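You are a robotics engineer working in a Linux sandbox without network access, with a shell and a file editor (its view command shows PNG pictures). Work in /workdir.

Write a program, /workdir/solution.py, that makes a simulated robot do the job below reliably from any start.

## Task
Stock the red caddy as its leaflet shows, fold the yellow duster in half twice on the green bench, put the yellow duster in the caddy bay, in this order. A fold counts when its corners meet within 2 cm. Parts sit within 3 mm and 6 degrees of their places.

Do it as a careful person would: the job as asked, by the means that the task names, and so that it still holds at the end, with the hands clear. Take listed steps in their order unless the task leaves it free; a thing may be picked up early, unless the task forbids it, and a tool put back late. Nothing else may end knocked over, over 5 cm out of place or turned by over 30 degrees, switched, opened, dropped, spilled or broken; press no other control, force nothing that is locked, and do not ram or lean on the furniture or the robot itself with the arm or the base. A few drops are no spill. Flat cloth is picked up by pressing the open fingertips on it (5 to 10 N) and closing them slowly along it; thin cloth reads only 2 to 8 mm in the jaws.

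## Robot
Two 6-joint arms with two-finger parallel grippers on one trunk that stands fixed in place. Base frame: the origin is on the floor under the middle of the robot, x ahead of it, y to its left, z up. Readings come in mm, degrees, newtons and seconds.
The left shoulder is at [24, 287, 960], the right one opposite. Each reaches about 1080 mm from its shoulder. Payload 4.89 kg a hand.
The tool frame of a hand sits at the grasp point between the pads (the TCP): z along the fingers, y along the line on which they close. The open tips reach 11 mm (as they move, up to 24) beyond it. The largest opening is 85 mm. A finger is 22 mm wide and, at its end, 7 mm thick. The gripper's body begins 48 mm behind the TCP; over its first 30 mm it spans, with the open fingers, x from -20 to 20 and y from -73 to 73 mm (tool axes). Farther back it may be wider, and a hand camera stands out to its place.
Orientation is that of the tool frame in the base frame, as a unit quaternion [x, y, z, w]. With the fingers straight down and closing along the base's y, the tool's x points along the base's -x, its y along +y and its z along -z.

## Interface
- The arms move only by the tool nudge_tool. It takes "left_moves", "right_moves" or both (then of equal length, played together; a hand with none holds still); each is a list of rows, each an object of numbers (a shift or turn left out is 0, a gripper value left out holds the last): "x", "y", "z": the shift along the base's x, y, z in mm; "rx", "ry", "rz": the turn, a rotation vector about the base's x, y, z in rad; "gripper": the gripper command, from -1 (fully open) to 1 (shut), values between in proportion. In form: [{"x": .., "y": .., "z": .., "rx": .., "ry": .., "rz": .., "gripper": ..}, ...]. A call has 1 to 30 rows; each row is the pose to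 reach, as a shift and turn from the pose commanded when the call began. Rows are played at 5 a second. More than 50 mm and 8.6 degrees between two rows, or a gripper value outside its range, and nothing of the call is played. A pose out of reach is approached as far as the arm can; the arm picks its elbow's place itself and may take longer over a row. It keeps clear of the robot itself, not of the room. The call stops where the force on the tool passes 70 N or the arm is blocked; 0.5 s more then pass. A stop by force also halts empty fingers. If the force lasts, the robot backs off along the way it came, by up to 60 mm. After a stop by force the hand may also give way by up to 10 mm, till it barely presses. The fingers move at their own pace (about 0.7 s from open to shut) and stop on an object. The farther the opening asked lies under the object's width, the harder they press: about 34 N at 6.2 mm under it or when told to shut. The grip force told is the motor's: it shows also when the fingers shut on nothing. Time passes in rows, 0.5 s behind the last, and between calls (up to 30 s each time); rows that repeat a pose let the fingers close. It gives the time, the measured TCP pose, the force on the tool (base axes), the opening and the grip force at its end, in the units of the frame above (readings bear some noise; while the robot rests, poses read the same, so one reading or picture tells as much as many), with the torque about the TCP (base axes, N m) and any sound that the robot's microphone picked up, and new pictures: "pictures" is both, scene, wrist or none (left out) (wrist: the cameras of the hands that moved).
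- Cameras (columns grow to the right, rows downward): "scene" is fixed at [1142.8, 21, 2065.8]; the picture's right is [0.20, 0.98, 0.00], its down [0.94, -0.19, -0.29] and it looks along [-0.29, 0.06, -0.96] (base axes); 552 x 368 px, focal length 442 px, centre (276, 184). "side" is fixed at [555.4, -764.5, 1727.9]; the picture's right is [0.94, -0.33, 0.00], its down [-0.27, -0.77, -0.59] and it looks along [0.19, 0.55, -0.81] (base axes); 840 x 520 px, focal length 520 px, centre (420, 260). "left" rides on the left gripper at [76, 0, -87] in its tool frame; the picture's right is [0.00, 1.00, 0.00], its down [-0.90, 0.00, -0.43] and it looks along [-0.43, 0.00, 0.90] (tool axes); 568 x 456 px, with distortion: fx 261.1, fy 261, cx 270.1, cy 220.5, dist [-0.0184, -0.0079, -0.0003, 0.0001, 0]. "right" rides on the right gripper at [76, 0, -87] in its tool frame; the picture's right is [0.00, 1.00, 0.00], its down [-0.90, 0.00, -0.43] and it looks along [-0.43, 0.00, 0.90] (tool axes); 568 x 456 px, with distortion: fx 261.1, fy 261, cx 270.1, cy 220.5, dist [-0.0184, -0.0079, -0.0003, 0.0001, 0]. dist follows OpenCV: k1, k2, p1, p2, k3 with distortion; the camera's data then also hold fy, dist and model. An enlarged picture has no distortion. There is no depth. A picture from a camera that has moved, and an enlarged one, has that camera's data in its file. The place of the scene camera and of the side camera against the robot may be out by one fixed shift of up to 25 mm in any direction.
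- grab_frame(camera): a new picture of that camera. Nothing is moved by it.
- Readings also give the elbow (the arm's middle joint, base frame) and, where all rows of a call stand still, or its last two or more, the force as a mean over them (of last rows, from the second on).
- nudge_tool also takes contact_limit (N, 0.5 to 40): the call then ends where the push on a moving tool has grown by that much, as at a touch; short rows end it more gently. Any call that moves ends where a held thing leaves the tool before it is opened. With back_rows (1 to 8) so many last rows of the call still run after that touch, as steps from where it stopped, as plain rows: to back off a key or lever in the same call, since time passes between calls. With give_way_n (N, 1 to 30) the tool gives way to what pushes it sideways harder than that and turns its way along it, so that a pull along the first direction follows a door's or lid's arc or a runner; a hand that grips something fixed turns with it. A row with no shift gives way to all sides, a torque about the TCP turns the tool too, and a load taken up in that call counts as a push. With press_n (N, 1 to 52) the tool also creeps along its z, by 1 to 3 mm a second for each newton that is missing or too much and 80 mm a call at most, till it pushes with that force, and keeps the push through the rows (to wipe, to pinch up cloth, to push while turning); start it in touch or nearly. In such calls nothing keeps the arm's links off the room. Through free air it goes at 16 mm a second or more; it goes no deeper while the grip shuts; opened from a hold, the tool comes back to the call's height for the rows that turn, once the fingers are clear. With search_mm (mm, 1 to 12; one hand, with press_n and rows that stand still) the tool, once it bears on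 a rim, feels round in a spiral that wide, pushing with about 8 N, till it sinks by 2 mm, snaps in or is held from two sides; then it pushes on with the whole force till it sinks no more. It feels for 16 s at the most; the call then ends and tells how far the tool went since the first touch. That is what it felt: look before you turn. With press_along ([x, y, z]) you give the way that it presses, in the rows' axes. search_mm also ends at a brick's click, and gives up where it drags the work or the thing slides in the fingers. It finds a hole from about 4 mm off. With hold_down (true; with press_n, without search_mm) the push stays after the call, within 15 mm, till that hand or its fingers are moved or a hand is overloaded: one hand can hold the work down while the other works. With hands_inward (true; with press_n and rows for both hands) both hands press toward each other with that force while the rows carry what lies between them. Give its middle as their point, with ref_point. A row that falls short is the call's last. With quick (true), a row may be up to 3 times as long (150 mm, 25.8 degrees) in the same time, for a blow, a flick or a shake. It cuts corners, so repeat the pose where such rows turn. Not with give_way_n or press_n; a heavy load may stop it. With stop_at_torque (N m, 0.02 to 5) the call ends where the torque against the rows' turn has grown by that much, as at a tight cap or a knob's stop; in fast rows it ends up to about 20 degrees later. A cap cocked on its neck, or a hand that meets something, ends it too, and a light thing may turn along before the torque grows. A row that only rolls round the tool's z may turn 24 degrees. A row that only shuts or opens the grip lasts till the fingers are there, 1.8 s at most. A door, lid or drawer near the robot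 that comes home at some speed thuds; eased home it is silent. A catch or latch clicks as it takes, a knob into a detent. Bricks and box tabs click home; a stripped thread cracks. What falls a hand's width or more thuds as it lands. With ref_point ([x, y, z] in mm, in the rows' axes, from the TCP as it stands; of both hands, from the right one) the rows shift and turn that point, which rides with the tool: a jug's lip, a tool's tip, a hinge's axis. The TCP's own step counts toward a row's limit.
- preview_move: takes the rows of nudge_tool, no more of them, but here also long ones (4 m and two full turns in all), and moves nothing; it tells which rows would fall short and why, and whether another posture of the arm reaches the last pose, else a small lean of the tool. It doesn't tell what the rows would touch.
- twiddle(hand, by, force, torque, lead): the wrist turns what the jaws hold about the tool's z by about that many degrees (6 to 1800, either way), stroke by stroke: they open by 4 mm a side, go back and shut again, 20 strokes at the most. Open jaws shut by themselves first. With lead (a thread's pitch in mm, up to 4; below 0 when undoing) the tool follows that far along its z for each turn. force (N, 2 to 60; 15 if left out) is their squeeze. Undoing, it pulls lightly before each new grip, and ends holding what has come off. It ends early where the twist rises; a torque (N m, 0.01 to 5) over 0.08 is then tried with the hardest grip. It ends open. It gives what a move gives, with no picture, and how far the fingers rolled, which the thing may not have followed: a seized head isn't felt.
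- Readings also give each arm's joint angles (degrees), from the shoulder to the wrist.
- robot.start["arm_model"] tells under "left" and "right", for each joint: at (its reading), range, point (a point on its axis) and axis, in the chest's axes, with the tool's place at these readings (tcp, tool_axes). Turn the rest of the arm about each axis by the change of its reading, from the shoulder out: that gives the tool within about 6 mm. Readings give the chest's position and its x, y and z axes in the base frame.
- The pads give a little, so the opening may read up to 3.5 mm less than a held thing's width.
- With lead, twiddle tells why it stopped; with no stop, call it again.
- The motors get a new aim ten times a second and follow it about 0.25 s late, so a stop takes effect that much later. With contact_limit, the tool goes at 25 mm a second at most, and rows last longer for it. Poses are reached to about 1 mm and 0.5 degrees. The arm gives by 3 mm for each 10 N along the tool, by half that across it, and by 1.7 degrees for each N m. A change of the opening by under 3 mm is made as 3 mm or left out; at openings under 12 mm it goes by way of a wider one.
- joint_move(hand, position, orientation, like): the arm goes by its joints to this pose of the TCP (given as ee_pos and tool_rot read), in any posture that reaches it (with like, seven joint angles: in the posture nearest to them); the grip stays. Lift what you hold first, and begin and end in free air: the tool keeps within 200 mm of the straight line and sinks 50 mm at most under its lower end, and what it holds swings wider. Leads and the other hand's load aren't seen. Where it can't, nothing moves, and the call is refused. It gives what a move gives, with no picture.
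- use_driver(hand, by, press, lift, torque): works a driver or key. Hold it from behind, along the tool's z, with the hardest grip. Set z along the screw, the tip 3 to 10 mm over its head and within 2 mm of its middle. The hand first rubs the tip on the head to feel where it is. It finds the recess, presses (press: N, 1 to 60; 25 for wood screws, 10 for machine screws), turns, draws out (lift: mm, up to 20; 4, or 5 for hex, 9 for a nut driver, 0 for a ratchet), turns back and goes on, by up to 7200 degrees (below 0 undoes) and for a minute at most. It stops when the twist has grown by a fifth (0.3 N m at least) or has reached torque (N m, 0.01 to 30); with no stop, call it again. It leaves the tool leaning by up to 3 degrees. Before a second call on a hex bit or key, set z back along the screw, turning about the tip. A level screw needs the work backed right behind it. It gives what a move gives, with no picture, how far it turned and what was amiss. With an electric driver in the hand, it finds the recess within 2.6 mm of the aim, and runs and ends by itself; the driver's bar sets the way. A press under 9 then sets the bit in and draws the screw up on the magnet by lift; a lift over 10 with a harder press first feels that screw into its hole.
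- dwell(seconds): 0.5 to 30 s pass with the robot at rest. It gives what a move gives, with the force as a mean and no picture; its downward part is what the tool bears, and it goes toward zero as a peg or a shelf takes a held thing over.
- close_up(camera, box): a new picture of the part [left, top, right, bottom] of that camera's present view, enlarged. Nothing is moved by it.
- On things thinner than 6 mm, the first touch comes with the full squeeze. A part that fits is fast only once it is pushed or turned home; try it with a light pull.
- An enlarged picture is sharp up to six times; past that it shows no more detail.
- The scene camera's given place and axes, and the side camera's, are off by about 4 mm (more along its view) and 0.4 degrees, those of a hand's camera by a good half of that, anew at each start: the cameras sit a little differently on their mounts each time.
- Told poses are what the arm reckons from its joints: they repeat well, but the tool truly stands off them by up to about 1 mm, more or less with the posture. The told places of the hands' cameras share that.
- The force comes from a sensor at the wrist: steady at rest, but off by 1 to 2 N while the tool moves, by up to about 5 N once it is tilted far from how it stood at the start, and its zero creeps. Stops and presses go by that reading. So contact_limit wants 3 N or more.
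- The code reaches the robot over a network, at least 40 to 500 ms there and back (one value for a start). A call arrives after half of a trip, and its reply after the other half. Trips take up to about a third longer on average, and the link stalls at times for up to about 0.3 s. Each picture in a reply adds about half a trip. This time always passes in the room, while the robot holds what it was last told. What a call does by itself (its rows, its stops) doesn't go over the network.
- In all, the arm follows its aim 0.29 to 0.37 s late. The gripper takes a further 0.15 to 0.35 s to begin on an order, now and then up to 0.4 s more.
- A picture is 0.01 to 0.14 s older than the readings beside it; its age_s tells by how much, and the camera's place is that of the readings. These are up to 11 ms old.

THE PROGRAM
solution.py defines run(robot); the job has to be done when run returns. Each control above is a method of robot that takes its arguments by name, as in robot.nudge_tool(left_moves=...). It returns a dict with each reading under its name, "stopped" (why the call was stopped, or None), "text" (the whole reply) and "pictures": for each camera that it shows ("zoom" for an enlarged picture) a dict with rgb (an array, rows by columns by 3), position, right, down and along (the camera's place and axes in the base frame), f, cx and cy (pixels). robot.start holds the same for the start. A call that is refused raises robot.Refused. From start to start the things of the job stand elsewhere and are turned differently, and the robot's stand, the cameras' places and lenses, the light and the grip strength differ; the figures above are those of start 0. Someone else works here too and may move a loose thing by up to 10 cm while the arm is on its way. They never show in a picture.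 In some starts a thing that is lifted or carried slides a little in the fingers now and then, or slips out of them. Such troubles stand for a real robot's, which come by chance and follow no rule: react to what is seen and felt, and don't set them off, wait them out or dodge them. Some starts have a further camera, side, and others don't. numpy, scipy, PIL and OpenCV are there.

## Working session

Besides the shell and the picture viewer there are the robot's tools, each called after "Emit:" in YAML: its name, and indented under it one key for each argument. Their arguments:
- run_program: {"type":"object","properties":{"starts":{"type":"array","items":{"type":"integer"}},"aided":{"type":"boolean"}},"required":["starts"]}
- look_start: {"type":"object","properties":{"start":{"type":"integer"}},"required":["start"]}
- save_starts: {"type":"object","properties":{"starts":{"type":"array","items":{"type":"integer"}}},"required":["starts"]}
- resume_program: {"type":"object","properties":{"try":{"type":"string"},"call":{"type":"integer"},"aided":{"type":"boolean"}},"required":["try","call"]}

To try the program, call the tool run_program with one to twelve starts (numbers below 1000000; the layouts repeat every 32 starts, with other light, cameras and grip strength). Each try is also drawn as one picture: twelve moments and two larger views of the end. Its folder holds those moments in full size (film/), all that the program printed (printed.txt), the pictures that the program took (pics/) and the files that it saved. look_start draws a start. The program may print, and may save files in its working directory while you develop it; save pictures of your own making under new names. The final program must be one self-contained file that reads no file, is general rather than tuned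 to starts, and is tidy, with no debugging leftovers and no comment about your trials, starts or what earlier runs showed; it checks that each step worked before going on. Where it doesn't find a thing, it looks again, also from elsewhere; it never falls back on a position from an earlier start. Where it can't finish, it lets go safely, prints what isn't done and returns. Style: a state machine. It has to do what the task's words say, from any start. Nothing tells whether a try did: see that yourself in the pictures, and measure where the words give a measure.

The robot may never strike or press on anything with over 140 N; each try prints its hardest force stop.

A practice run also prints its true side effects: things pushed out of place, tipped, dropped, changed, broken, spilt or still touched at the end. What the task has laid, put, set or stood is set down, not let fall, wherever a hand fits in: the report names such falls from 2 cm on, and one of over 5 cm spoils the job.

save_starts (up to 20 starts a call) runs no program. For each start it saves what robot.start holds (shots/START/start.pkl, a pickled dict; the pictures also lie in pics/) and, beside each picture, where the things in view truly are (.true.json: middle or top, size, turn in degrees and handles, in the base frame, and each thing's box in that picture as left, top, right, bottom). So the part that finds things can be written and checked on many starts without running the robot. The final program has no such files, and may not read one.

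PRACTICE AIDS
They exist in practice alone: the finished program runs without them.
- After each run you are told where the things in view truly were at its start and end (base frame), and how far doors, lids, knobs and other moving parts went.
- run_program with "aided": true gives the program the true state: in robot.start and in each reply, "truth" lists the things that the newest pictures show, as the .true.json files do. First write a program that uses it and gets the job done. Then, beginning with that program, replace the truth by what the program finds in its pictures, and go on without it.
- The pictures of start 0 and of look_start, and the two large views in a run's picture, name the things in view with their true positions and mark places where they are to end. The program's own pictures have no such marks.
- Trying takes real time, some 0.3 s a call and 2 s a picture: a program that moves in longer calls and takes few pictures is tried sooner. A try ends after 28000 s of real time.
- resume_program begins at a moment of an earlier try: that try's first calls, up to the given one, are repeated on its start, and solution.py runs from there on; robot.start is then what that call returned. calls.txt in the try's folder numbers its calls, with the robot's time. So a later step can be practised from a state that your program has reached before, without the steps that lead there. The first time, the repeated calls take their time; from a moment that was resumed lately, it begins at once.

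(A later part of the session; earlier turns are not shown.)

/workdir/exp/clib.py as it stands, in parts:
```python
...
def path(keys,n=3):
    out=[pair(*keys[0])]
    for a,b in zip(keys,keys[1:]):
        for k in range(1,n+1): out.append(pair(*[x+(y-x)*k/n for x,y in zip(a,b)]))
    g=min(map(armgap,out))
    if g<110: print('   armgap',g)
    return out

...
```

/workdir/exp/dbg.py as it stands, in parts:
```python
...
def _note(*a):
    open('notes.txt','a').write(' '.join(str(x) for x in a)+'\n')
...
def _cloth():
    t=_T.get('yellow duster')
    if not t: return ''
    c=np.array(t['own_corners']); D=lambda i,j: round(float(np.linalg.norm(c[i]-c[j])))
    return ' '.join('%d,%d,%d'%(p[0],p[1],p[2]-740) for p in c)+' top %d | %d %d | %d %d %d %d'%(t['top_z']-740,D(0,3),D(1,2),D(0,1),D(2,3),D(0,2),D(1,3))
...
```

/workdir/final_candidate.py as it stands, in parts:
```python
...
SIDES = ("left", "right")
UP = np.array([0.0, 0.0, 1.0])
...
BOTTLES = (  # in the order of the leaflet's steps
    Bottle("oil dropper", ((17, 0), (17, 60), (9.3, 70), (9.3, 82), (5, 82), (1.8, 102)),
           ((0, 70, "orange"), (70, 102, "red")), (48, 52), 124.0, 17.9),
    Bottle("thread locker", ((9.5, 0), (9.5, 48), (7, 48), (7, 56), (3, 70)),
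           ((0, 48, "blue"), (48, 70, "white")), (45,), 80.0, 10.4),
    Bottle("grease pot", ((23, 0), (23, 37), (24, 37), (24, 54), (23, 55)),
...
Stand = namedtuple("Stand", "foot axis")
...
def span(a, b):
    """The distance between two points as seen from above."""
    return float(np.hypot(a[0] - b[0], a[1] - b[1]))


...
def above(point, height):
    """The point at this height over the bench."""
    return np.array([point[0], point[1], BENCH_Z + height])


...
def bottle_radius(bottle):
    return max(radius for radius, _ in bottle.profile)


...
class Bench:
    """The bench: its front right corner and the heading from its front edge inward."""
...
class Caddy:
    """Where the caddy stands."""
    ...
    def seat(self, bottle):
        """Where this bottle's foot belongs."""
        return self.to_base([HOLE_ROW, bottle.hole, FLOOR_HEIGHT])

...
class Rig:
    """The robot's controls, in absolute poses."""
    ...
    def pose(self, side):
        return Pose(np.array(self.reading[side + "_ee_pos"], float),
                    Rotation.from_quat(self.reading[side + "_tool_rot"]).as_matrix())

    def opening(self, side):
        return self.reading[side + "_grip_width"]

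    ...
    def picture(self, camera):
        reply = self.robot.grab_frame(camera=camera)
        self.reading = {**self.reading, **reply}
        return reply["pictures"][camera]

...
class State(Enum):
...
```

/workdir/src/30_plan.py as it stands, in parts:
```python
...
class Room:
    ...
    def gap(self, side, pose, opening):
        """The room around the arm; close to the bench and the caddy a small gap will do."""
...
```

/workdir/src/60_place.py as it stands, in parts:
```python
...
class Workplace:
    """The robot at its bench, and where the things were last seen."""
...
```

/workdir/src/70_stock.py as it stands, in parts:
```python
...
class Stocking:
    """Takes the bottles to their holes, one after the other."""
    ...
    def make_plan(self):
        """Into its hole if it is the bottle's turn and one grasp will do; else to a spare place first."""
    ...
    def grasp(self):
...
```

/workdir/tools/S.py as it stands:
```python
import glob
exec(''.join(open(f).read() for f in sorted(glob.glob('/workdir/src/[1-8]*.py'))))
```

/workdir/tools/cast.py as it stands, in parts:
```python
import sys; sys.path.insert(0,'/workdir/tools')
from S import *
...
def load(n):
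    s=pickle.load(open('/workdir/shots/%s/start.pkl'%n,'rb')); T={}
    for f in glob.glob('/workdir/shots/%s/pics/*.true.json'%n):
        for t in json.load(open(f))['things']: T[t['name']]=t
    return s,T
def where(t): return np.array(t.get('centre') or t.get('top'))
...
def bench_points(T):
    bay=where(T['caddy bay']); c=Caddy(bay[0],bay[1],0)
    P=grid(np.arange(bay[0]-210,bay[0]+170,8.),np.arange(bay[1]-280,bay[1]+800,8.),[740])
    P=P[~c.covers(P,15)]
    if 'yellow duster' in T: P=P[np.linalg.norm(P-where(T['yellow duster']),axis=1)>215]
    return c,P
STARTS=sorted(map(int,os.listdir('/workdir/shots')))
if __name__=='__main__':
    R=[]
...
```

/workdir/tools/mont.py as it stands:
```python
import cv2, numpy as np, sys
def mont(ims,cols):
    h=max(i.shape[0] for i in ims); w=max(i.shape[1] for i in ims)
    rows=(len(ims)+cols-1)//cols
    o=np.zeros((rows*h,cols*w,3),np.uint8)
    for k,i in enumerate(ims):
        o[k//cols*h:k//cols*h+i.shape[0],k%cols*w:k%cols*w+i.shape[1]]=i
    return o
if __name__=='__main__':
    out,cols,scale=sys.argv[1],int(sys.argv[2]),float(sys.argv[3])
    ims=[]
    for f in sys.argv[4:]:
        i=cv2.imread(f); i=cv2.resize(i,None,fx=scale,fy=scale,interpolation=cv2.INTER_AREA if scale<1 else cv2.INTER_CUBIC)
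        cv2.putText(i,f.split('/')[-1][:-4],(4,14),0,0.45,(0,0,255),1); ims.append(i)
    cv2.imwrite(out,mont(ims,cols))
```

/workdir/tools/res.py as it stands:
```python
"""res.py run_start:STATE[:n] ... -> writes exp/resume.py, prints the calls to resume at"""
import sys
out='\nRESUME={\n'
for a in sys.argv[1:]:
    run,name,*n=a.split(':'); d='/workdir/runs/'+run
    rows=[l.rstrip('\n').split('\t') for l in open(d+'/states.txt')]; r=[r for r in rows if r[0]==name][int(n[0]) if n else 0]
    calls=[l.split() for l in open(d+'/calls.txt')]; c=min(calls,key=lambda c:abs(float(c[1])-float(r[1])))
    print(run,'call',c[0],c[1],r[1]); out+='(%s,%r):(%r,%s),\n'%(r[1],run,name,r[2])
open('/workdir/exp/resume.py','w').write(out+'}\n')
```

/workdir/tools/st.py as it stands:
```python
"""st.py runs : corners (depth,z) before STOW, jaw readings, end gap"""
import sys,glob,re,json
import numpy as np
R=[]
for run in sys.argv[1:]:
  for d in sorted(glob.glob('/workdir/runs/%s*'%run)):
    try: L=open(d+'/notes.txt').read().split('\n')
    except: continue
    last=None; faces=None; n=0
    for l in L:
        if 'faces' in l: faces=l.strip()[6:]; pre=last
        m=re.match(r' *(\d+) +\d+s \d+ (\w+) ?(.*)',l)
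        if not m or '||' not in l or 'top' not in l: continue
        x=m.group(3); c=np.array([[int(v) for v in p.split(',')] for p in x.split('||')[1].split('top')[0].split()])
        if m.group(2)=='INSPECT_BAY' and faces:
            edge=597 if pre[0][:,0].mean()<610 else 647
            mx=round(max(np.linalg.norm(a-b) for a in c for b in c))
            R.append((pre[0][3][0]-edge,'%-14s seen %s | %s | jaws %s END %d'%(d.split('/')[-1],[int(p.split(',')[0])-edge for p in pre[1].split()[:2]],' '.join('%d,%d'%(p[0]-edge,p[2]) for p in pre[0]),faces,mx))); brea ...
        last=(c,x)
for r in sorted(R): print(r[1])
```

```bash
cd /workdir && cat > tools/simplan.py <<'E'
import sys,time; sys.path.insert(0,'/workdir/tools')
from cast import *
from types import SimpleNamespace as NS
from multiprocessing import Pool
def job(n):
    rng=np.random.default_rng(n)
    s,T=load(n); bay=where(T['caddy bay'])
    c=Caddy(bay[0]+rng.uniform(0,4),bay[1]+rng.uniform(-2,4),rng.uniform(-.5,.5)); bench=Bench((bay[0]-227,bay[1]-300),0)
    W=Workplace.__new__(Workplace); W.caddy,W.bench,W.rig=c,bench,None
    W.stands={b:Stand(above(where(T[b.name]),0),UP) for b in BOTTLES if b.name in T}
    S=Stocking(W); out=[]; t0=time.time()
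    for b in BOTTLES:
        if b not in W.stands: out.append('%s ?'%b.name[:3]); W.stands[b]=Stand(c.seat(b),UP); S.seated.add(b); continue
        S.bottle=b; o=b.name[:3]
        for k in range(4):
            p=S.make_plan()
            if p is None: o+=' NONE'; break
            room=W.room(without=b); w=2*bottle_radius(b)
            o+=' %s%d,%d:%.0f/%.0f'%(p.side[0],p.grasp.tilt,p.grasp.depth,min(12,room.gap(p.side,p.pick,w+p.grasp.slack)),min(12,room.gap(p.side,p.place,w+7)))
            W.stands[b]=p.goal
            if span(p.goal.foot,c.seat(b))<1: break
        W.stands[b]=Stand(c.seat(b),UP); S.seated.add(b); out.append(o)
    return '%2d %d,%d %.0fs | '%(n%32,bay[0],bay[1],time.time()-t0)+' | '.join(out)
if __name__=='__main__':
    with Pool(2) as P:
        for r in P.map(job,range(1024,1056)): print(r)
E
OMP_NUM_THREADS=1 python3 tools/simplan.py
```

```text
 0 823,-240 15s | oil r30,6:12/12 | thr r30,13:12/12 | gre r30,6:12/12 | sea r30,6:12/12 | lea r30,6:12/12 | gra r30,6:12/12
 1 824,-290 15s | oil r30,6:12/12 | thr r30,13:12/12 | gre r30,6:12/12 | sea r30,6:12/12 | lea r30,6:12/12 | gra r30,6:12/12
 2 874,-240 12s | oil r30,6:12/12 | thr r36,13:11/9 | gre r30,6:12/12 | sea r36,13:12/12 | lea r30,6:12/12 | gra r30,6:12/12
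 3 823,-190 15s | oil r30,6:12/12 | thr r30,13:12/11 | gre r30,6:12/12 | sea r30,6:12/12 | lea r30,6:12/12 | gra r30,6:12/12
 4 873,-190 13s | oil r36,6:12/12 | thr r42,13:12/9 | gre r30,6:12/12 | sea r36,13:12/12 | lea r30,6:12/12 | gra r30,13:12/12
 5 823,-140 13s | oil r30,6:12/12 | thr r30,13:12/11 | gre r30,6:12/12 | sea r30,6:12/12 | lea r30,6:12/12 | gra r30,6:12/12
 6 824,-190 16s | oil r30,6:12/12 | thr r30,13:12/11 | gre r30,6:12/12 | sea r30,6:12/12 | lea r30,6:12/12 | gra r30,6:12/12
 7 823,-190 15s | oil r30,6:12/12 | thr r30,13:12/11 | gre r30,6:12/12 | sea r30,6:12/12 | lea r30,6:12/12 | gra r30,6:12/12
 8 824,-240 15s | oil r30,6:12/12 | thr r30,13:12/12 | gre r30,6:12/12 | sea r30,6:12/12 | lea r30,6:12/12 | gra r30,6:12/12
 9 823,-190 14s | oil r30,6:12/12 | thr r30,13:12/11 | gre r30,6:12/12 | sea r30,6:12/12 | lea r30,6:12/12 | gra r30,6:12/12
10 823,-90 12s | oil r30,6:12/12 | thr r36,13:12/11 | gre r30,6:12/12 | sea r30,13:12/12 | lea r30,6:12/12 | gra r30,6:12/12
11 823,-190 13s | oil r30,6:12/12 | thr r30,13:12/11 | gre r30,6:12/12 | sea r30,6:12/12 | lea r30,6:12/12 | gra r30,6:12/12
12 823,-190 14s | oil r30,6:12/12 | thr r30,13:12/11 | gre r30,6:12/12 | sea r30,6:12/12 | lea r30,6:12/12 | gra r30,6:12/12
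13 823,-190 14s | oil r30,6:12/12 | thr r30,13:12/11 | gre r30,6:12/12 | sea r30,6:12/12 | lea r30,6:12/12 | gra r30,6:12/12
14 824,-290 16s | oil r30,6:12/12 | thr r30,13:12/12 | gre r30,6:12/12 | sea r30,6:12/12 | lea r30,6:12/12 | gra r30,6:12/12
15 823,-90 13s | oil r30,6:12/12 | thr r36,13:12/11 | gre r30,6:12/12 | sea r30,13:12/12 | lea r30,6:12/12 | gra r30,6:12/12
16 823,-140 14s | oil r30,6:12/12 | thr r36,13:12/11 | gre r30,6:12/12 | sea r30,6:12/12 | lea r30,6:12/12 | gra r30,6:12/12
17 823,-140 14s | oil r30,6:12/12 | thr r36,13:12/11 | gre r30,6:12/12 | sea r30,6:12/12 | lea r30,6:12/12 | gra r30,6:12/12
18 823,-190 13s | oil r30,6:12/12 | thr r30,13:12/11 | gre r30,6:12/12 | sea r30,6:12/12 | lea r30,6:12/12 | gra r30,6:12/12
19 873,-140 11s | oil r42,6:12/12 | thr r48,13:12/9 | gre r36,6:12/12 | sea r42,13:12/12 | lea r30,6:12/12 | gra r30,6:12/12
20 823,-140 14s | oil r30,6:12/12 | thr r30,13:12/11 | gre r30,6:12/12 | sea r30,6:12/12 | lea r30,6:12/12 | gra r30,6:12/12
21 824,-290 14s | oil r30,6:12/12 | thr r30,13:12/12 | gre r30,6:12/12 | sea r30,6:12/12 | lea r30,6:12/12 | gra r30,6:12/12
22 873,-190 12s | oil r36,6:12/12 | thr r42,13:11/9 | gre r30,6:12/12 | sea r36,13:12/12 | lea r30,6:12/12 | gra r30,6:12/11
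23 824,-240 15s | oil r30,6:12/12 | thr r30,13:12/12 | gre r30,6:12/12 | sea r30,6:12/12 | lea r30,6:12/12 | gra r30,6:12/12
24 823,-140 14s | oil r30,6:12/12 | thr r30,13:12/11 | gre r30,6:12/12 | sea r30,6:12/12 | lea r30,6:12/12 | gra r30,6:12/12
25 824,-290 16s | oil r30,6:12/12 | thr r30,13:12/12 | gre r30,6:12/12 | sea r30,6:12/12 | lea r30,6:12/12 | gra r30,6:12/12
26 874,-290 12s | oil r30,6:12/12 | thr r36,13:12/9 | gre r30,6:12/12 | sea r30,6:12/10 | lea r30,6:12/12 | gra r30,13:12/12
27 873,-90 10s | oil r48,6:12/12 | thr r48,13:12/6 | gre r42,6:12/12 | sea r42,13:12/12 | lea r36,6:12/12 | gra r30,13:12/12
28 823,-190 15s | oil r30,6:12/12 | thr r30,13:12/11 | gre r30,6:12/12 | sea r30,6:12/12 | lea r30,6:12/12 | gra r30,6:12/12
29 873,-190 14s | oil r36,6:12/12 | thr r30,13:6/4 | gre r30,6:12/12 | sea r36,13:12/12 | lea r30,6:12/12 | gra r30,13:12/12
30 873,-240 11s | oil r30,6:12/12 | thr r36,13:12/9 | gre r30,6:12/12 | sea r36,13:12/12 | lea r30,6:12/12 | gra r30,6:12/12
31 874,-190 13s | oil r36,6:12/12 | thr r36,13:10/7 | gre r30,6:12/12 | sea r36,13:12/12 | lea r30,6:12/12 | gra r30,13:12/12
```

```bash
cd /workdir && ./mk exp/dbg.py
```

```text
(no output)
```

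Emit:
run_program:
  starts: [25,27,59,61,147,1065]
  aided: true

```text
start 25: the program ran to its end; ended at 465 s after 197 calls; force stops 0; side effects: none; picture: runs/067_start25/film.png
truly, at the start (base frame, mm): oil dropper middle [630.0, -527.0, 791.0], turned 49.0 degrees; thread locker middle [764.0, -83.0, 775.0], turned -167.0 degrees; grease pot middle [654.0, -307.0, 767.0], turned -75.0 degrees; sealant stick middle [669.0, -372.0, 777.0], turned -87.0 degrees; leak tester middle [648.0, -125.0, 787.0], turned 58.0 degrees; graphite puffer middle [763.0, -510.0, 778.0], turned 136.0 degrees; yellow duster middle [817.0, 187.0, 742.0], its own corners [[650.0, 296.0, 741.0], [690.0, 40.0, 741.0], [984.0, 62.0, 741.0], [940.0, 355.0, 741.0]], 94% lying open; green bench top [946.0, 10.0, 740.0], turned -90.0 degrees; caddy bay top [824.0, -290.0, 744.0], turned -90.0 degrees; red caddy middle [856.0, -290.0, 753.0], turned -90.0 degrees
truly, at the end (base frame, mm): oil dropper middle [966.0, -166.0, 795.0], turned -79.0 degrees; thread locker middle [965.0, -210.0, 779.0], turned -118.0 degrees; grease pot middle [965.0, -260.0, 771.0], turned 109.0 degrees; sealant stick middle [964.0, -311.0, 781.0], turned 41.0 degrees; leak tester middle [964.0, -362.0, 791.0], turned -79.0 degrees; graphite puffer middle [965.0, -416.0, 782.0], turned 48.0 degrees; yellow duster middle [811.0, -247.0, 748.0], its own corners [[736.0, -179.0, 747.0], [741.0, -175.0, 751.0], [742.0, -178.0, 752.0], [739.0, -179.0, 745.0]], 27% lying open; green bench top [946.0, 10.0, 740.0], turned -90.0 degrees; caddy bay top [824.0, -290.0, 744.0], turned -90.0 degrees
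The job is done.

start 27: the program ran to its end; ended at 543 s after 203 calls; force stops 0; side effects: none; picture: runs/067_start27/film.png
truly, at the start (base frame, mm): oil dropper middle [796.0, -290.0, 791.0], turned 132.0 degrees; thread locker middle [704.0, -111.0, 775.0], turned -34.0 degrees; grease pot middle [715.0, 23.0, 767.0], turned -84.0 degrees; sealant stick middle [681.0, -178.0, 777.0], turned 81.0 degrees; leak tester middle [852.0, 136.0, 787.0], turned -69.0 degrees; graphite puffer middle [755.0, 95.0, 778.0], turned 126.0 degrees; yellow duster middle [848.0, 339.0, 742.0], its own corners [[669.0, 426.0, 741.0], [741.0, 177.0, 741.0], [1029.0, 236.0, 741.0], [949.0, 521.0, 741.0]], 94% lying open; green bench top [996.0, 210.0, 740.0], turned -90.0 degrees; caddy bay top [873.0, -90.0, 744.0], turned -90.0 degrees; red caddy middle [906.0, -90.0, 753.0], turned -90.0 degrees
truly, at the end (base frame, mm): oil dropper middle [1015.0, 33.0, 795.0], turned 147.0 degrees; thread locker middle [1014.0, -11.0, 779.0], turned -138.0 degrees; grease pot middle [1014.0, -62.0, 771.0], turned -76.0 degrees; sealant stick middle [1015.0, -112.0, 781.0], turned -39.0 degrees; leak tester middle [1015.0, -164.0, 791.0], turned -53.0 degrees; graphite puffer middle [1015.0, -216.0, 782.0], turned 142.0 degrees; yellow duster middle [863.0, -92.0, 748.0], its own corners [[790.0, -27.0, 746.0], [794.0, -17.0, 748.0], [792.0, -21.0, 751.0], [792.0, -26.0, 745.0]], 27% lying open; green bench top [996.0, 210.0, 740.0], turned -90.0 degrees; caddy bay top [873.0, -90.0, 744.0], turned -90.0 degrees
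The job is done.

start 59: the program ran to its end; ended at 522 s after 215 calls; force stops 0; side effects: none; picture: runs/067_start59/film.png
truly, at the start (base frame, mm): oil dropper middle [796.0, -290.0, 791.0], turned 132.0 degrees; thread locker middle [704.0, -111.0, 775.0], turned -34.0 degrees; grease pot middle [715.0, 23.0, 767.0], turned -84.0 degrees; sealant stick middle [681.0, -178.0, 777.0], turned 81.0 degrees; leak tester middle [852.0, 136.0, 787.0], turned -69.0 degrees; graphite puffer middle [755.0, 95.0, 778.0], turned 126.0 degrees; yellow duster middle [848.0, 339.0, 742.0], its own corners [[669.0, 426.0, 741.0], [741.0, 177.0, 741.0], [1029.0, 236.0, 741.0], [949.0, 521.0, 741.0]], 94% lying open; green bench top [996.0, 210.0, 740.0], turned -90.0 degrees; caddy bay top [873.0, -90.0, 744.0], turned -90.0 degrees
truly, at the end (base frame, mm): oil dropper middle [1016.0, 34.0, 795.0], turned 148.0 degrees; thread locker middle [1015.0, -11.0, 779.0], turned -137.0 degrees; grease pot middle [1015.0, -60.0, 771.0], turned -49.0 degrees; sealant stick middle [1014.0, -112.0, 781.0], turned -47.0 degrees; leak tester middle [1015.0, -163.0, 791.0], turned -53.0 degrees; graphite puffer middle [1015.0, -215.0, 782.0], turned 142.0 degrees; yellow duster middle [863.0, -89.0, 748.0], its own corners [[790.0, -17.0, 746.0], [790.0, -19.0, 759.0], [799.0, -20.0, 751.0], [789.0, -23.0, 745.0]], 26% lying open; green bench top [996.0, 210.0, 740.0], turned -90.0 degrees; caddy bay top [873.0, -90.0, 744.0], turned -90.0 degrees
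CARRY: stopped in row 6 (right hand): the held thing left the tool; the commanded pose is now the measured one
PINCH_CORNERS: the left hand does not hold the duster
The job is done.

start 61: the program ran to its end; ended at 473 s after 194 calls; force stops 0; side effects: none; picture: runs/067_start61/film.png
truly, at the start (base frame, mm): oil dropper middle [769.0, -383.0, 791.0], turned 23.0 degrees; thread locker middle [670.0, -32.0, 775.0], turned -161.0 degrees; grease pot middle [717.0, -191.0, 767.0], turned -85.0 degrees; sealant stick middle [689.0, -341.0, 777.0], turned 48.0 degrees; leak tester middle [766.0, 28.0, 787.0], turned -100.0 degrees; graphite puffer middle [689.0, -92.0, 778.0], turned 52.0 degrees; yellow duster middle [886.0, 244.0, 742.0], its own corners [[776.0, 410.0, 741.0], [712.0, 159.0, 741.0], [990.0, 64.0, 741.0], [1065.0, 350.0, 741.0]], 94% lying open; green bench top [996.0, 110.0, 740.0], turned -90.0 degrees; caddy bay top [873.0, -190.0, 744.0], turned -90.0 degrees
truly, at the end (base frame, mm): oil dropper middle [1014.0, -66.0, 795.0], turned -113.0 degrees; thread locker middle [1014.0, -110.0, 779.0], turned 46.0 degrees; grease pot middle [1014.0, -160.0, 771.0], turned 139.0 degrees; sealant stick middle [1014.0, -212.0, 781.0], turned -56.0 degrees; leak tester middle [1014.0, -262.0, 791.0], turned -84.0 degrees; graphite puffer middle [1014.0, -316.0, 782.0], turned -75.0 degrees; yellow duster middle [860.0, -193.0, 748.0], its own corners [[783.0, -128.0, 746.0], [791.0, -118.0, 749.0], [789.0, -123.0, 750.0], [787.0, -127.0, 745.0]], 27% lying open; green bench top [996.0, 110.0, 740.0], turned -90.0 degrees; caddy bay top [873.0, -190.0, 744.0], turned -90.0 degrees
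The job is done.

start 147: the program ran to its end; ended at 449 s after 189 calls; force stops 0; side effects: none; picture: runs/067_start147/film.png
truly, at the start (base frame, mm): oil dropper middle [697.0, -193.0, 791.0], turned -112.0 degrees; thread locker middle [747.0, 105.0, 775.0], turned 57.0 degrees; grease pot middle [734.0, -391.0, 767.0], turned 100.0 degrees; sealant stick middle [698.0, -127.0, 777.0], turned 109.0 degrees; leak tester middle [857.0, 99.0, 787.0], turned 91.0 degrees; graphite puffer middle [727.0, -79.0, 778.0], turned 12.0 degrees; yellow duster middle [884.0, 300.0, 742.0], its own corners [[702.0, 380.0, 741.0], [783.0, 134.0, 741.0], [1069.0, 204.0, 741.0], [978.0, 486.0, 741.0]], 94% lying open; green bench top [996.0, 160.0, 740.0], turned -90.0 degrees; caddy bay top [873.0, -140.0, 744.0], turned -90.0 degrees
truly, at the end (base frame, mm): oil dropper middle [1015.0, -17.0, 795.0], turned 120.0 degrees; thread locker middle [1015.0, -61.0, 779.0], turned 74.0 degrees; grease pot middle [1015.0, -111.0, 771.0], turned -20.0 degrees; sealant stick middle [1014.0, -163.0, 781.0], turned 145.0 degrees; leak tester middle [1015.0, -213.0, 791.0], turned 107.0 degrees; graphite puffer middle [1016.0, -266.0, 782.0], turned -107.0 degrees; yellow duster middle [863.0, -140.0, 748.0], its own corners [[790.0, -71.0, 747.0], [798.0, -64.0, 749.0], [794.0, -69.0, 752.0], [790.0, -71.0, 745.0]], 27% lying open; green bench top [996.0, 160.0, 740.0], turned -90.0 degrees; caddy bay top [873.0, -140.0, 744.0], turned -90.0 degrees
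The job is done.

start 1065: the program ran to its end; ended at 511 s after 206 calls; force stops 0; side effects: none; picture: runs/067_start1065/film.png
truly, at the start (base frame, mm): oil dropper middle [663.0, -163.0, 791.0], turned -117.0 degrees; thread locker middle [701.0, 5.0, 775.0], turned -47.0 degrees; grease pot middle [683.0, -392.0, 767.0], turned 40.0 degrees; sealant stick middle [630.0, -218.0, 777.0], turned 84.0 degrees; leak tester middle [667.0, -97.0, 787.0], turned -88.0 degrees; graphite puffer middle [864.0, 41.0, 778.0], turned -63.0 degrees; yellow duster middle [856.0, 213.0, 742.0], its own corners [[704.0, 341.0, 741.0], [713.0, 82.0, 741.0], [1007.0, 69.0, 741.0], [998.0, 365.0, 741.0]], 93% lying open; green bench top [946.0, 110.0, 740.0], turned -90.0 degrees; caddy bay top [823.0, -190.0, 744.0], turned -90.0 degrees; red caddy middle [856.0, -190.0, 753.0], turned -90.0 degrees
truly, at the end (base frame, mm): oil dropper middle [966.0, -66.0, 795.0], turned -125.0 degrees; thread locker middle [966.0, -111.0, 779.0], turned -151.0 degrees; grease pot middle [965.0, -160.0, 771.0], turned -81.0 degrees; sealant stick middle [965.0, -212.0, 781.0], turned 37.0 degrees; leak tester middle [966.0, -262.0, 791.0], turned 136.0 degrees; graphite puffer middle [965.0, -314.0, 782.0], turned -30.0 degrees; yellow duster middle [811.0, -189.0, 747.0], its own corners [[739.0, -119.0, 747.0], [743.0, -116.0, 751.0], [742.0, -120.0, 753.0], [739.0, -119.0, 745.0]], 27% lying open; green bench top [946.0, 110.0, 740.0], turned -90.0 degrees; caddy bay top [823.0, -190.0, 744.0], turned -90.0 degrees
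CARRY: stopped in row 24 (right hand): the held thing left the tool; the commanded pose is now the measured one
The job is done.
```

```bash
cd /workdir; python3 tools/st.py 062; grep -H '!!' runs/062_*/notes.txt | cut -c1-170; grep -hE 'SURVEY|LOWER|search_mm' runs/062_*/notes.txt | cut -c1-200 | sed 's/axis \[[^]]*\]//'
```

```text
grep: runs/062_*/notes.txt: No such file or directory
grep: runs/062_*/notes.txt: No such file or directory
```

```bash
cd /workdir && python3 tools/st.py 067; grep -H '!!' runs/067_*/notes.txt | cut -c1-170; grep -hE 'SURVEY|LOWER (thr|sea)|search_mm' runs/067_*/notes.txt | cut -c1-210 | sed 's/axis \[[^]]*\]//'; sed -n '/INSPECT_RACK/,$p' runs/067_start59/notes.txt | cut -c1-200
```

```text
067_start61    seen [-15, -17] | -18,-7 -17,3 -18,5 -15,-6 | jaws [4.3, 4.3] END 13
067_start1065  seen [-14, -15] | -15,-7 -15,6 -17,7 -14,-9 | jaws [5.9, 6.6] END 9
067_start147   seen [-13, -13] | -14,-2 -7,5 -13,9 -14,-4 | jaws [4.5, 4.8] END 11
067_start25    seen [-14, -17] | -16,-5 -16,6 -15,8 -14,-6 | jaws [3.8, 5.8] END 8
067_start27    seen [-13, -14] | -16,-1 -13,4 -17,6 -14,-1 | jaws [6.3, 4.4] END 11
067_start59    seen [-15, -12] | -13,0 -14,16 -9,13 -9,0 | jaws [4.3, 3.9] END 15
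runs/067_start1065/notes.txt:  !! Setback stopped in row 24 (right hand): the held thing left the tool; the commanded pose is now the measured one
runs/067_start59/notes.txt:  !! Setback stopped in row 6 (right hand): the held thing left the tool; the commanded pose is now the measured one
runs/067_start59/notes.txt:  !! Setback the left hand does not hold the duster
  50  46s 9 SURVEY caddy [ 823.9 -190.5   -0. ] bench [ 596.9 -489.5] 0.0 mounts [ 1.1  1.8  0.2  0.2 -0.1  0. ] [ 1.3  0.1  1.6 -0.4 -0.2 -0. ] gre 0.7 lea 0.3 oil 1.7 gra 0.6 sea 0.6 thr 1.0
 120   3s 14 LOWER threa err [-0.3 -0.2  0. ] tilt 0  w 18.7 off [ 0.1 -0.3  0.4] F [1.5, -0.6, -0.9]
 232   3s 25 LOWER seala err [-0.4  0.1  0.3] tilt 0  w 24.2 off [-0.1 -0.2 -0.3] F [1.3, -1.1, -0.4]
  48  48s 9 SURVEY caddy [ 874.3 -140.1    0.1] bench [ 648.3 -439.1] -0.0 mounts [-1.6  1.5  5.6  0.2 -0.1  0.2] [ 0.3 -0.7  1.8  0.1  0.1  0. ] gre 1.1 lea 0.5 oil 0.3 gra 0.7 sea 0.5 thr 0.4
 112   3s 14 LOWER threa err [-0.4  1.2  0. ] tilt 0  w 18.9 off [-0.1  0.   0.1] F [-0.9, -0.8, 0.1]
 175   4s 20 LOWER seala err [0.6 0.4 0.5] tilt 0  w 23.7 off [-0.6  0.1  4.3] F [-0.7, -0.1, 1.3]
  49  48s 9 SURVEY caddy [ 823.7 -289.7   -0.2] bench [ 597.7 -587.7] -0.0 mounts [ 1.1 -0.8  5.  -0.4  0.1  0.1] [-2.1 -2.2  3.8  0.2  0.1  0.1] gre 1.8 lea 0.8 oil 0.7 gra 1.3 sea 2.1 thr 0.7
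 119   3s 14 LOWER threa err [0.2 0.5 0. ] tilt 0  w 18.9 off [-0.1  0.4  0.1] F [0.2, -1.8, 0.0]
 190   3s 20 LOWER seala err [-0.5  0.4  0.5] tilt 0  w 23.7 off [-0.3  0.4 -0.8] F [-0.9, 1.8, 2.2]
  47  45s 9 SURVEY caddy [874.7 -91.3  -0. ] bench [ 648.7 -390.3] 0.0 mounts [ 3.8  0.9 -0.1  0.2 -0.2  0.2] [-0.3 -1.7  2.  -0.3  0.3 -0.3] gre 1.2 lea 1.2 oil 1.9 gra 1.7 sea 1.6 thr 0.5
 130   3s 14 LOWER threa err [-0.2  1.2  0. ] tilt 0  w 18.9 off [-0.3  0.3  0.3] F [0.9, -0.7, 0.0]
 203   4s 20 LOWER seala err [ 0.4 -0.6  0.5] tilt 0  w 23.7 off [0.2 0.3 0.1] F [1.0, -0.6, -0.2]
  41  43s 9 SURVEY caddy [873.4 -90.5  -0.1] bench [ 646.4 -389.5] 0.0 mounts [-0.6  1.2 -0.5  0.3  0.   0.2] [ 0.7 -0.7  2.2  0.  -0.  -0.3] gre 0.2 lea 1.0 oil 1.0 gra 0.4 sea 0.8 thr 1.0
 111   3s 14 LOWER threa err [-1.2  1.1  0. ] tilt 0  w 18.7 off [ 0.4 -0.4  0.6] F [0.0, 1.6, 0.7]
 221   3s 25 LOWER seala err [-0.1 -0.7  0.5] tilt 0  w 24.2 off [-0.3 -0.   0.4] F [1.1, 1.1, 0.5]
  49  44s 9 SURVEY caddy [ 872.2 -189.6   -0.2] bench [ 645.7 -488.6] -0.0 mounts [-1.4 -0.2  2.   0.1 -0.2  0.2] [-2.3 -0.  -1.2  0.3  0.1  0.1] gre 2.6 lea 2.0 oil 1.4 gra 1.6 sea 2.0 thr 2.0
 121   3s 14 LOWER threa err [-1.4 -0.   0. ] tilt 0  w 18.8 off [ 0.1  0.5 -0.2] F [0.5, -1.0, 1.1]
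 183   3s 20 LOWER seala err [-0.1  0.6  0.5] tilt 0  w 23.5 off [ 0.1  0.5 -0.2] F [1.0, -1.0, 0.5]
 298   8s 33 INSPECT_RACK 
 309   7s 36 SEARCH_DUSTER 672,424 744,178 1029,238 949,519 hd 15.8 291 x 275 fill 1.03 || 669,426,1 741,177,1 1029,236,1 949,521,1 top 30 | 296 294 | 259 296 407 402
    corner [671.3 426.3] guess [672.5 424.5] err [2.3 0.3] 669,426,1 741,177,1 1029,236,1 949,521,1 top 30 | 296 294 | 259 296 407 402 [42.5, 42.5]
    corner [743.5 177. ] guess [744.  177.7] err [ 2.5 -0. ] 669,426,1 741,177,1 1029,236,1 949,521,1 top 30 | 296 294 | 259 296 407 402 [42.5, 42.5]
  !! Setback the left hand does not hold the duster
 333  34s 38 PINCH_CORNERS 
 337   8s 38 DROP_CLOTH 
 345   9s 39 MEASURE_DUSTER 666,428 750,166 1016,229 942,515 hd 15.7 281 x 285 fill 1.04 || 663,431,1 745,166,3 1017,229,1 941,517,1 top 18 | 291 279 | 277 298 408 402
    corner [665.4 431. ] guess [666.2 428.5] err [ 2.4 -0. ] 663,431,1 745,166,3 1017,229,1 941,517,1 top 18 | 291 279 | 277 298 408 402 [42.1, 42.9]
    corner [745.4 169.2] guess [749.7 166.5] err [0.4 3.2] 663,431,1 745,166,3 1017,229,1 941,517,1 top 18 | 291 279 | 277 298 408 402 [42.1, 42.9]
 365  29s 41 PINCH_CORNERS 
    corner [954.8 251.5] guess [959.6 256.3] err [ 1.8 -2.5] 978,106,122 688,75,129 659,220,1 953,254,1 top 141 | 193 196 | 292 296 360 344 [2.7, 2.3]
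    corner [660.  218.8] guess [665.2 225.3] err [ 1.  -1.2] 978,106,122 688,75,129 659,220,1 953,254,1 top 140 | 193 196 | 292 296 360 344 [2.7, 2.3]
    corner [954.5 251.2] guess [954.8 251.5] err [ 1.5 -0.8] 962,201,52 674,168,60 658,223,1 953,252,1 top 71 | 73 82 | 290 296 309 297 [2.7, 2.3]
    corner [658.3 222.5] guess [660.  218.8] err [ 0.3 -0.5] 962,201,53 674,168,61 658,223,1 953,252,1 top 72 | 73 83 | 290 296 309 297 [2.7, 2.3]
 390  60s 45 FOLD_SIDEWAYS 
 399   7s 46 MEASURE_DUSTER 659,227 662,94 967,110 952,250 hd 3.8 300 x 136 fill 1.02 || 954,245,3 665,217,3 656,228,1 952,251,1 top 21 | 7 14 | 290 297 298 289
 410  15s 46 ALIGN 
 413   3s 47 MEASURE_DUSTER 637,233 628,101 936,95 931,235 hd -0.5 300 x 136 fill 1.01 || 932,230,3 643,221,3 635,234,1 931,237,1 top 17 | 7 15 | 289 296 297 288
 413   0s 47 ALIGN 
    faces [2.7, 2.7]
    corner [817.9 235.5] guess [825.7 235.5] err [-1.1 -1.5] 820,229,4 639,220,153 637,233,161 819,237,1 top 164 | 9 15 | 235 242 241 236 [2.3, 2.7]
    corner [818.7 237.3] guess [817.9 235.5] err [-0.3  0.3] 821,229,4 759,223,69 759,236,78 819,237,1 top 79 | 9 16 | 90 98 97 92 [2.3, 2.7]
 443  59s 49 FOLD_AWAY 
 451   5s 50 MEASURE_DUSTER 679,241 686,89 826,94 824,240 hd 1.3 142 x 149 fill 1.07 || 823,241,2 818,227,19 817,232,26 818,238,1 top 26 | 6 9 | 23 26 26 21
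 464  26s 50 ALIGN 
 468   4s 51 MEASURE_DUSTER 632,230 635,88 785,92 785,232 hd 1.0 151 x 141 fill 1.10 || 634,233,0 633,229,16 638,228,13 638,229,0 top 23 | 6 6 | 17 13 14 17
 468   0s 51 ALIGN 
    faces [4.3, 3.9]
 508  87s 51 STOW 
 516   6s 52 INSPECT_BAY 632,230 635,88 785,92 785,232 hd 1.0 151 x 141 fill 1.10 || 790,-17,6 790,-19,19 799,-20,11 789,-23,5 top 25 | 6 12 | 13 12 11 15
```

```bash
cd /workdir && python3 tools/mont.py /tmp/m.png 4 0.8 $(ls runs/067_start59/pics/*.png | tail -16 | sed -n '1,5p;10,16p'); grep -n -B2 -A8 "press" runs/067_start59/calls.txt | sed -n '1,0p'; awk '$2>325 && $2<340' runs/067_start59/calls.txt | cut -c1-260
```

```text
142 332.9 s nudge_tool
143 335.6 s nudge_tool
144 337.1 s nudge_tool
```

View /tmp/m.png

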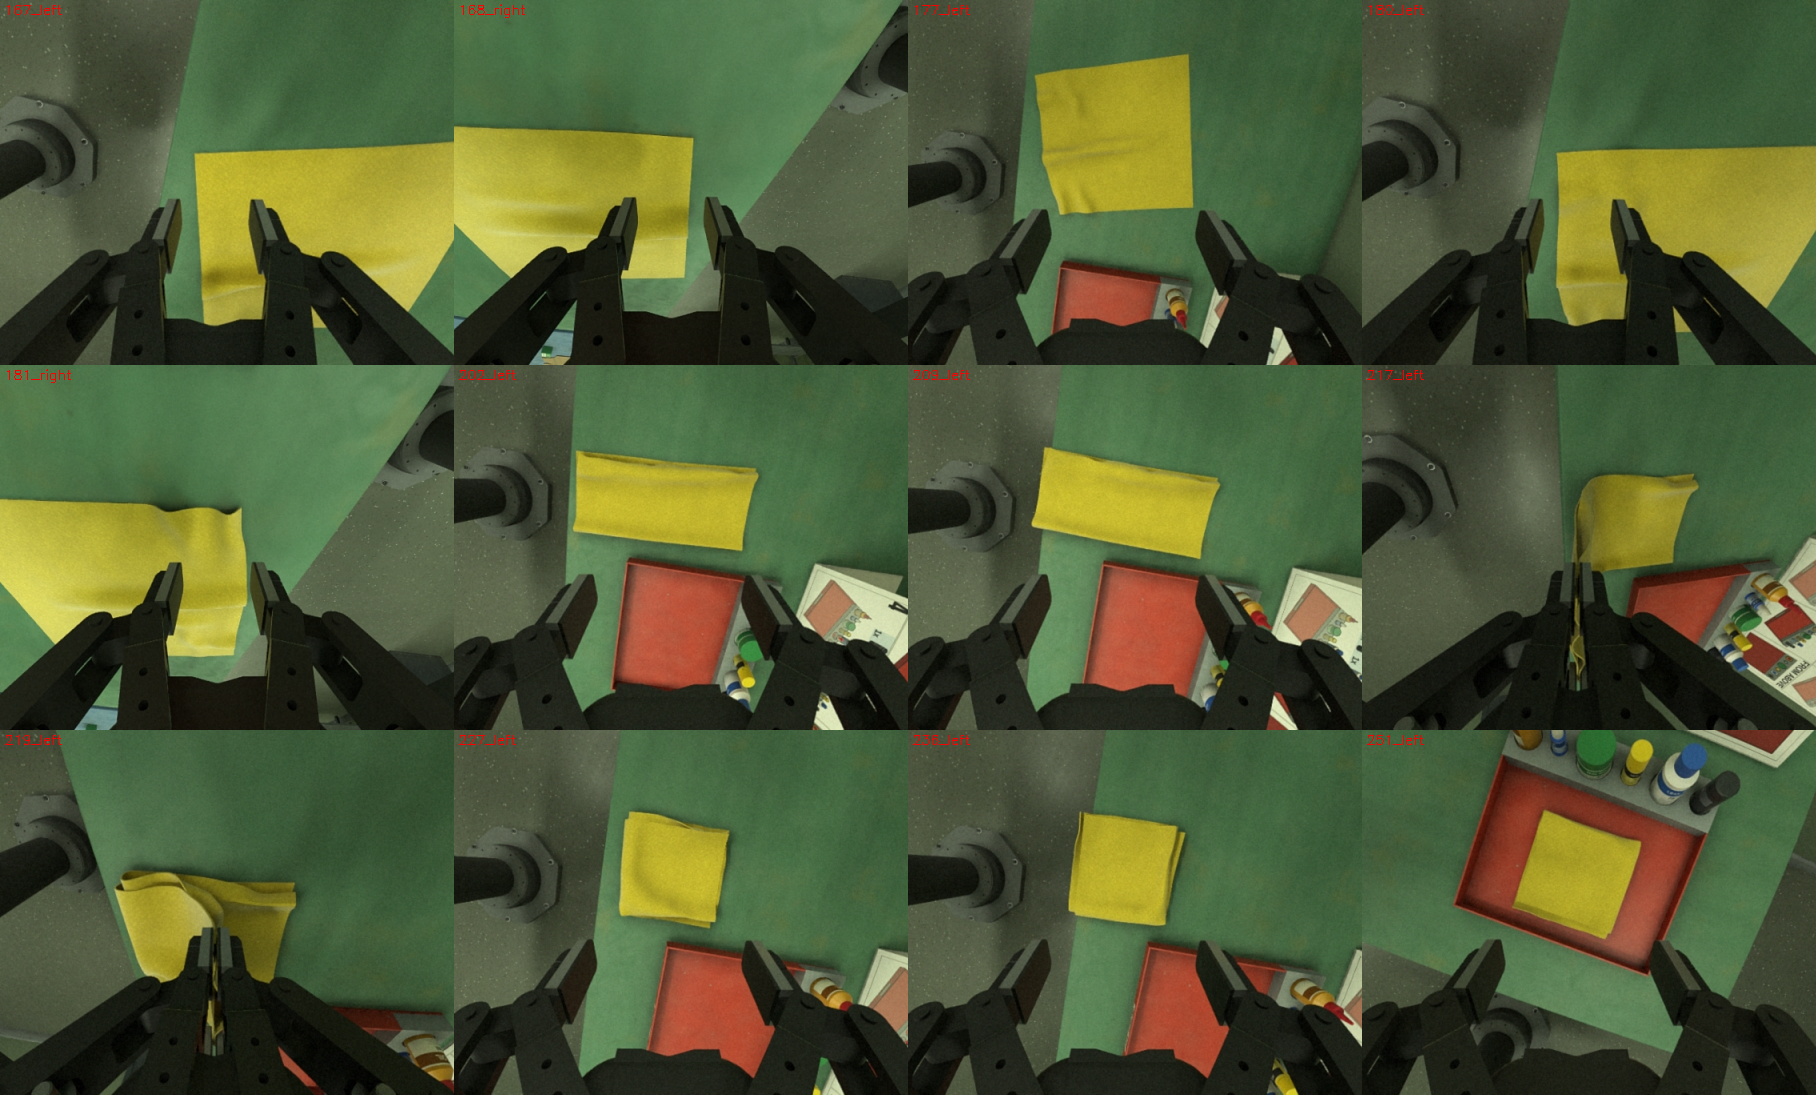

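```bash
cd /workdir && python3 tools/res.py 067_start59:PINCH_CORNERS && cat > exp/pn.py <<'E'

_rp=Rig.play
def _rpl(self,steps,**k):
    r=_rp(self,steps,**k)
    if _S['state']=='PINCH_CORNERS' and 'press_n' in k:
        _note('    p',r,[(self.pose(s).pos,self.opening(s),self.reading[s+'_force'],self.reading[s+'_grip_force'],self.pose(s).rot[:,2].round(2).tolist()) for s in SIDES],self.reading['text'][:300].replace('\n',' / '))
        self.picture('left'); self.picture('right'); _note('    ',_cloth())
    return r
Rig.play=_rpl
def hook(S,stocking,folding,place):
    for st in (State.FOLD_SIDEWAYS,State.DROP_CLOTH): S[st]=S[st]._replace(action=lambda: (_ for _ in ()).throw(SystemExit))
E
./mk exp/resume.py exp/pn.py exp/dbg.py
```

```text
067_start59 call 135 309.4 309.4
```

Emit:
resume_program:
  try: "067_start59"
  call: 135
  aided: true

```text
start 59: the program crashed; ended at 309 s after 0 calls; force stops 0; side effects: none; picture: runs/068_start59/film.png
truly, at the start (base frame, mm): oil dropper middle [796.0, -290.0, 791.0], turned 132.0 degrees; thread locker middle [704.0, -111.0, 775.0], turned -34.0 degrees; grease pot middle [715.0, 23.0, 767.0], turned -84.0 degrees; sealant stick middle [681.0, -178.0, 777.0], turned 81.0 degrees; leak tester middle [852.0, 136.0, 787.0], turned -69.0 degrees; graphite puffer middle [755.0, 95.0, 778.0], turned 126.0 degrees; yellow duster middle [848.0, 339.0, 742.0], its own corners [[669.0, 426.0, 741.0], [741.0, 177.0, 741.0], [1029.0, 236.0, 741.0], [949.0, 521.0, 741.0]], 94% lying open; green bench top [996.0, 210.0, 740.0], turned -90.0 degrees; caddy bay top [873.0, -90.0, 744.0], turned -90.0 degrees
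truly, at the end (base frame, mm): oil dropper middle [1016.0, 34.0, 795.0], turned 148.0 degrees; thread locker middle [1015.0, -11.0, 779.0], turned -137.0 degrees; grease pot middle [1015.0, -60.0, 771.0], turned -49.0 degrees; sealant stick middle [1014.0, -112.0, 781.0], turned -47.0 degrees; leak tester middle [1015.0, -163.0, 791.0], turned -53.0 degrees; graphite puffer middle [1015.0, -215.0, 782.0], turned 142.0 degrees; yellow duster middle [848.0, 339.0, 742.0], its own corners [[669.0, 426.0, 741.0], [741.0, 177.0, 741.0], [1029.0, 236.0, 741.0], [949.0, 521.0, 741.0]], 94% lying open; green bench top [996.0, 210.0, 740.0], turned -90.0 degrees; caddy bay top [873.0, -90.0, 744.0], turned -90.0 degrees
801.8, 187.5, 743.0], [800.3, 187.5, 743.0], [798.8, 187.5, 743.0], [797.3, 187.5, 743.0], [795.8, 187.5, 743.0], [794.3, 186.0, 743.0], [792.8, 186.0, 743.0], [791.3, 184.5, 743.0], [789.8, 184.5, 743.0], [788.3, 184.5, 743.0], [786.8, 184.5, 743.0], [785.3, 184.5, 743.0], [783.8, 184.5, 743.0], [782.3, 184.5, 743.0], [780.8, 183.0, 743.0], [779.3, 183.0, 743.0], [777.8, 183.0, 743.0], [776.3, 183.0, 743.0], [774.8, 181.5, 743.0], [773.3, 181.5, 743.0], [771.8, 181.5, 743.0], [770.3, 181.5, 743.0], [768.8, 181.5, 743.0], [767.3, 181.5, 743.0], [765.8, 180.0, 743.0], [764.3, 180.0, 743.0], [762.8, 180.0, 743.0], [761.3, 178.5, 743.0], [759.8, 178.5, 743.0], [758.3, 178.5, 743.0], [756.8, 178.5, 743.0], [755.3, 178.5, 743.0], [753.8, 178.5, 743.0], [752.3, 177.0, 743.0], [750.8, 177.0, 743.0], [749.3, 177.0, 743.0], [747.8, 177.0, 743.0], [746.3, 177.0, 743.0]])),'last_place':np.array([848.65348, 339.98878, 740.0]),'loose_corner':None,'folds':0,'shoves':0,'flat_length':0.0,'stowed':False}]),
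                                                                                                                                                                                                                                                                                                                                                                                                                                                                                                                                                                                                                                                                                                                                                                                                                                                                                                                                                                                                                                                                                                                                                                                                                                                                                                                                ^^^^^^^^^^^^^^^^^^^^^^^^^^^^^^^^^^^^^^^^^^^^^^^^^^^^^^^^^^^^^^^^^^^^^^^^^^^^^^^^^^^^^^^^^^^^^^^^^^^^^^^^^^^^^^^^^^^^^^^^^^^^^^^^^^^^^^^^^^^^^^^^^^^^^^^^^^^^^^^^^^^^^^^^^^^^^^^^^^
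TypeError: unhashable type: 'list'
```

```bash
cd /workdir && cat runs/068_start59/notes.txt | cut -c1-700; python3 tools/mont.py /tmp/m.png 4 0.8 $(ls runs/068_start59/pics/*.png | tail -4)
```

```text
cat: runs/068_start59/notes.txt: No such file or directory
ls: cannot access 'runs/068_start59/pics/*.png': No such file or directory
Traceback (most recent call last):
  File "/workdir/tools/mont.py", line 15, in <module>
    cv2.imwrite(out,mont(ims,cols))
                    ~~~~^^^^^^^^^^
  File "/workdir/tools/mont.py", line 3, in mont
    h=max(i.shape[0] for i in ims); w=max(i.shape[1] for i in ims)
ValueError: max() iterable argument is empty
```

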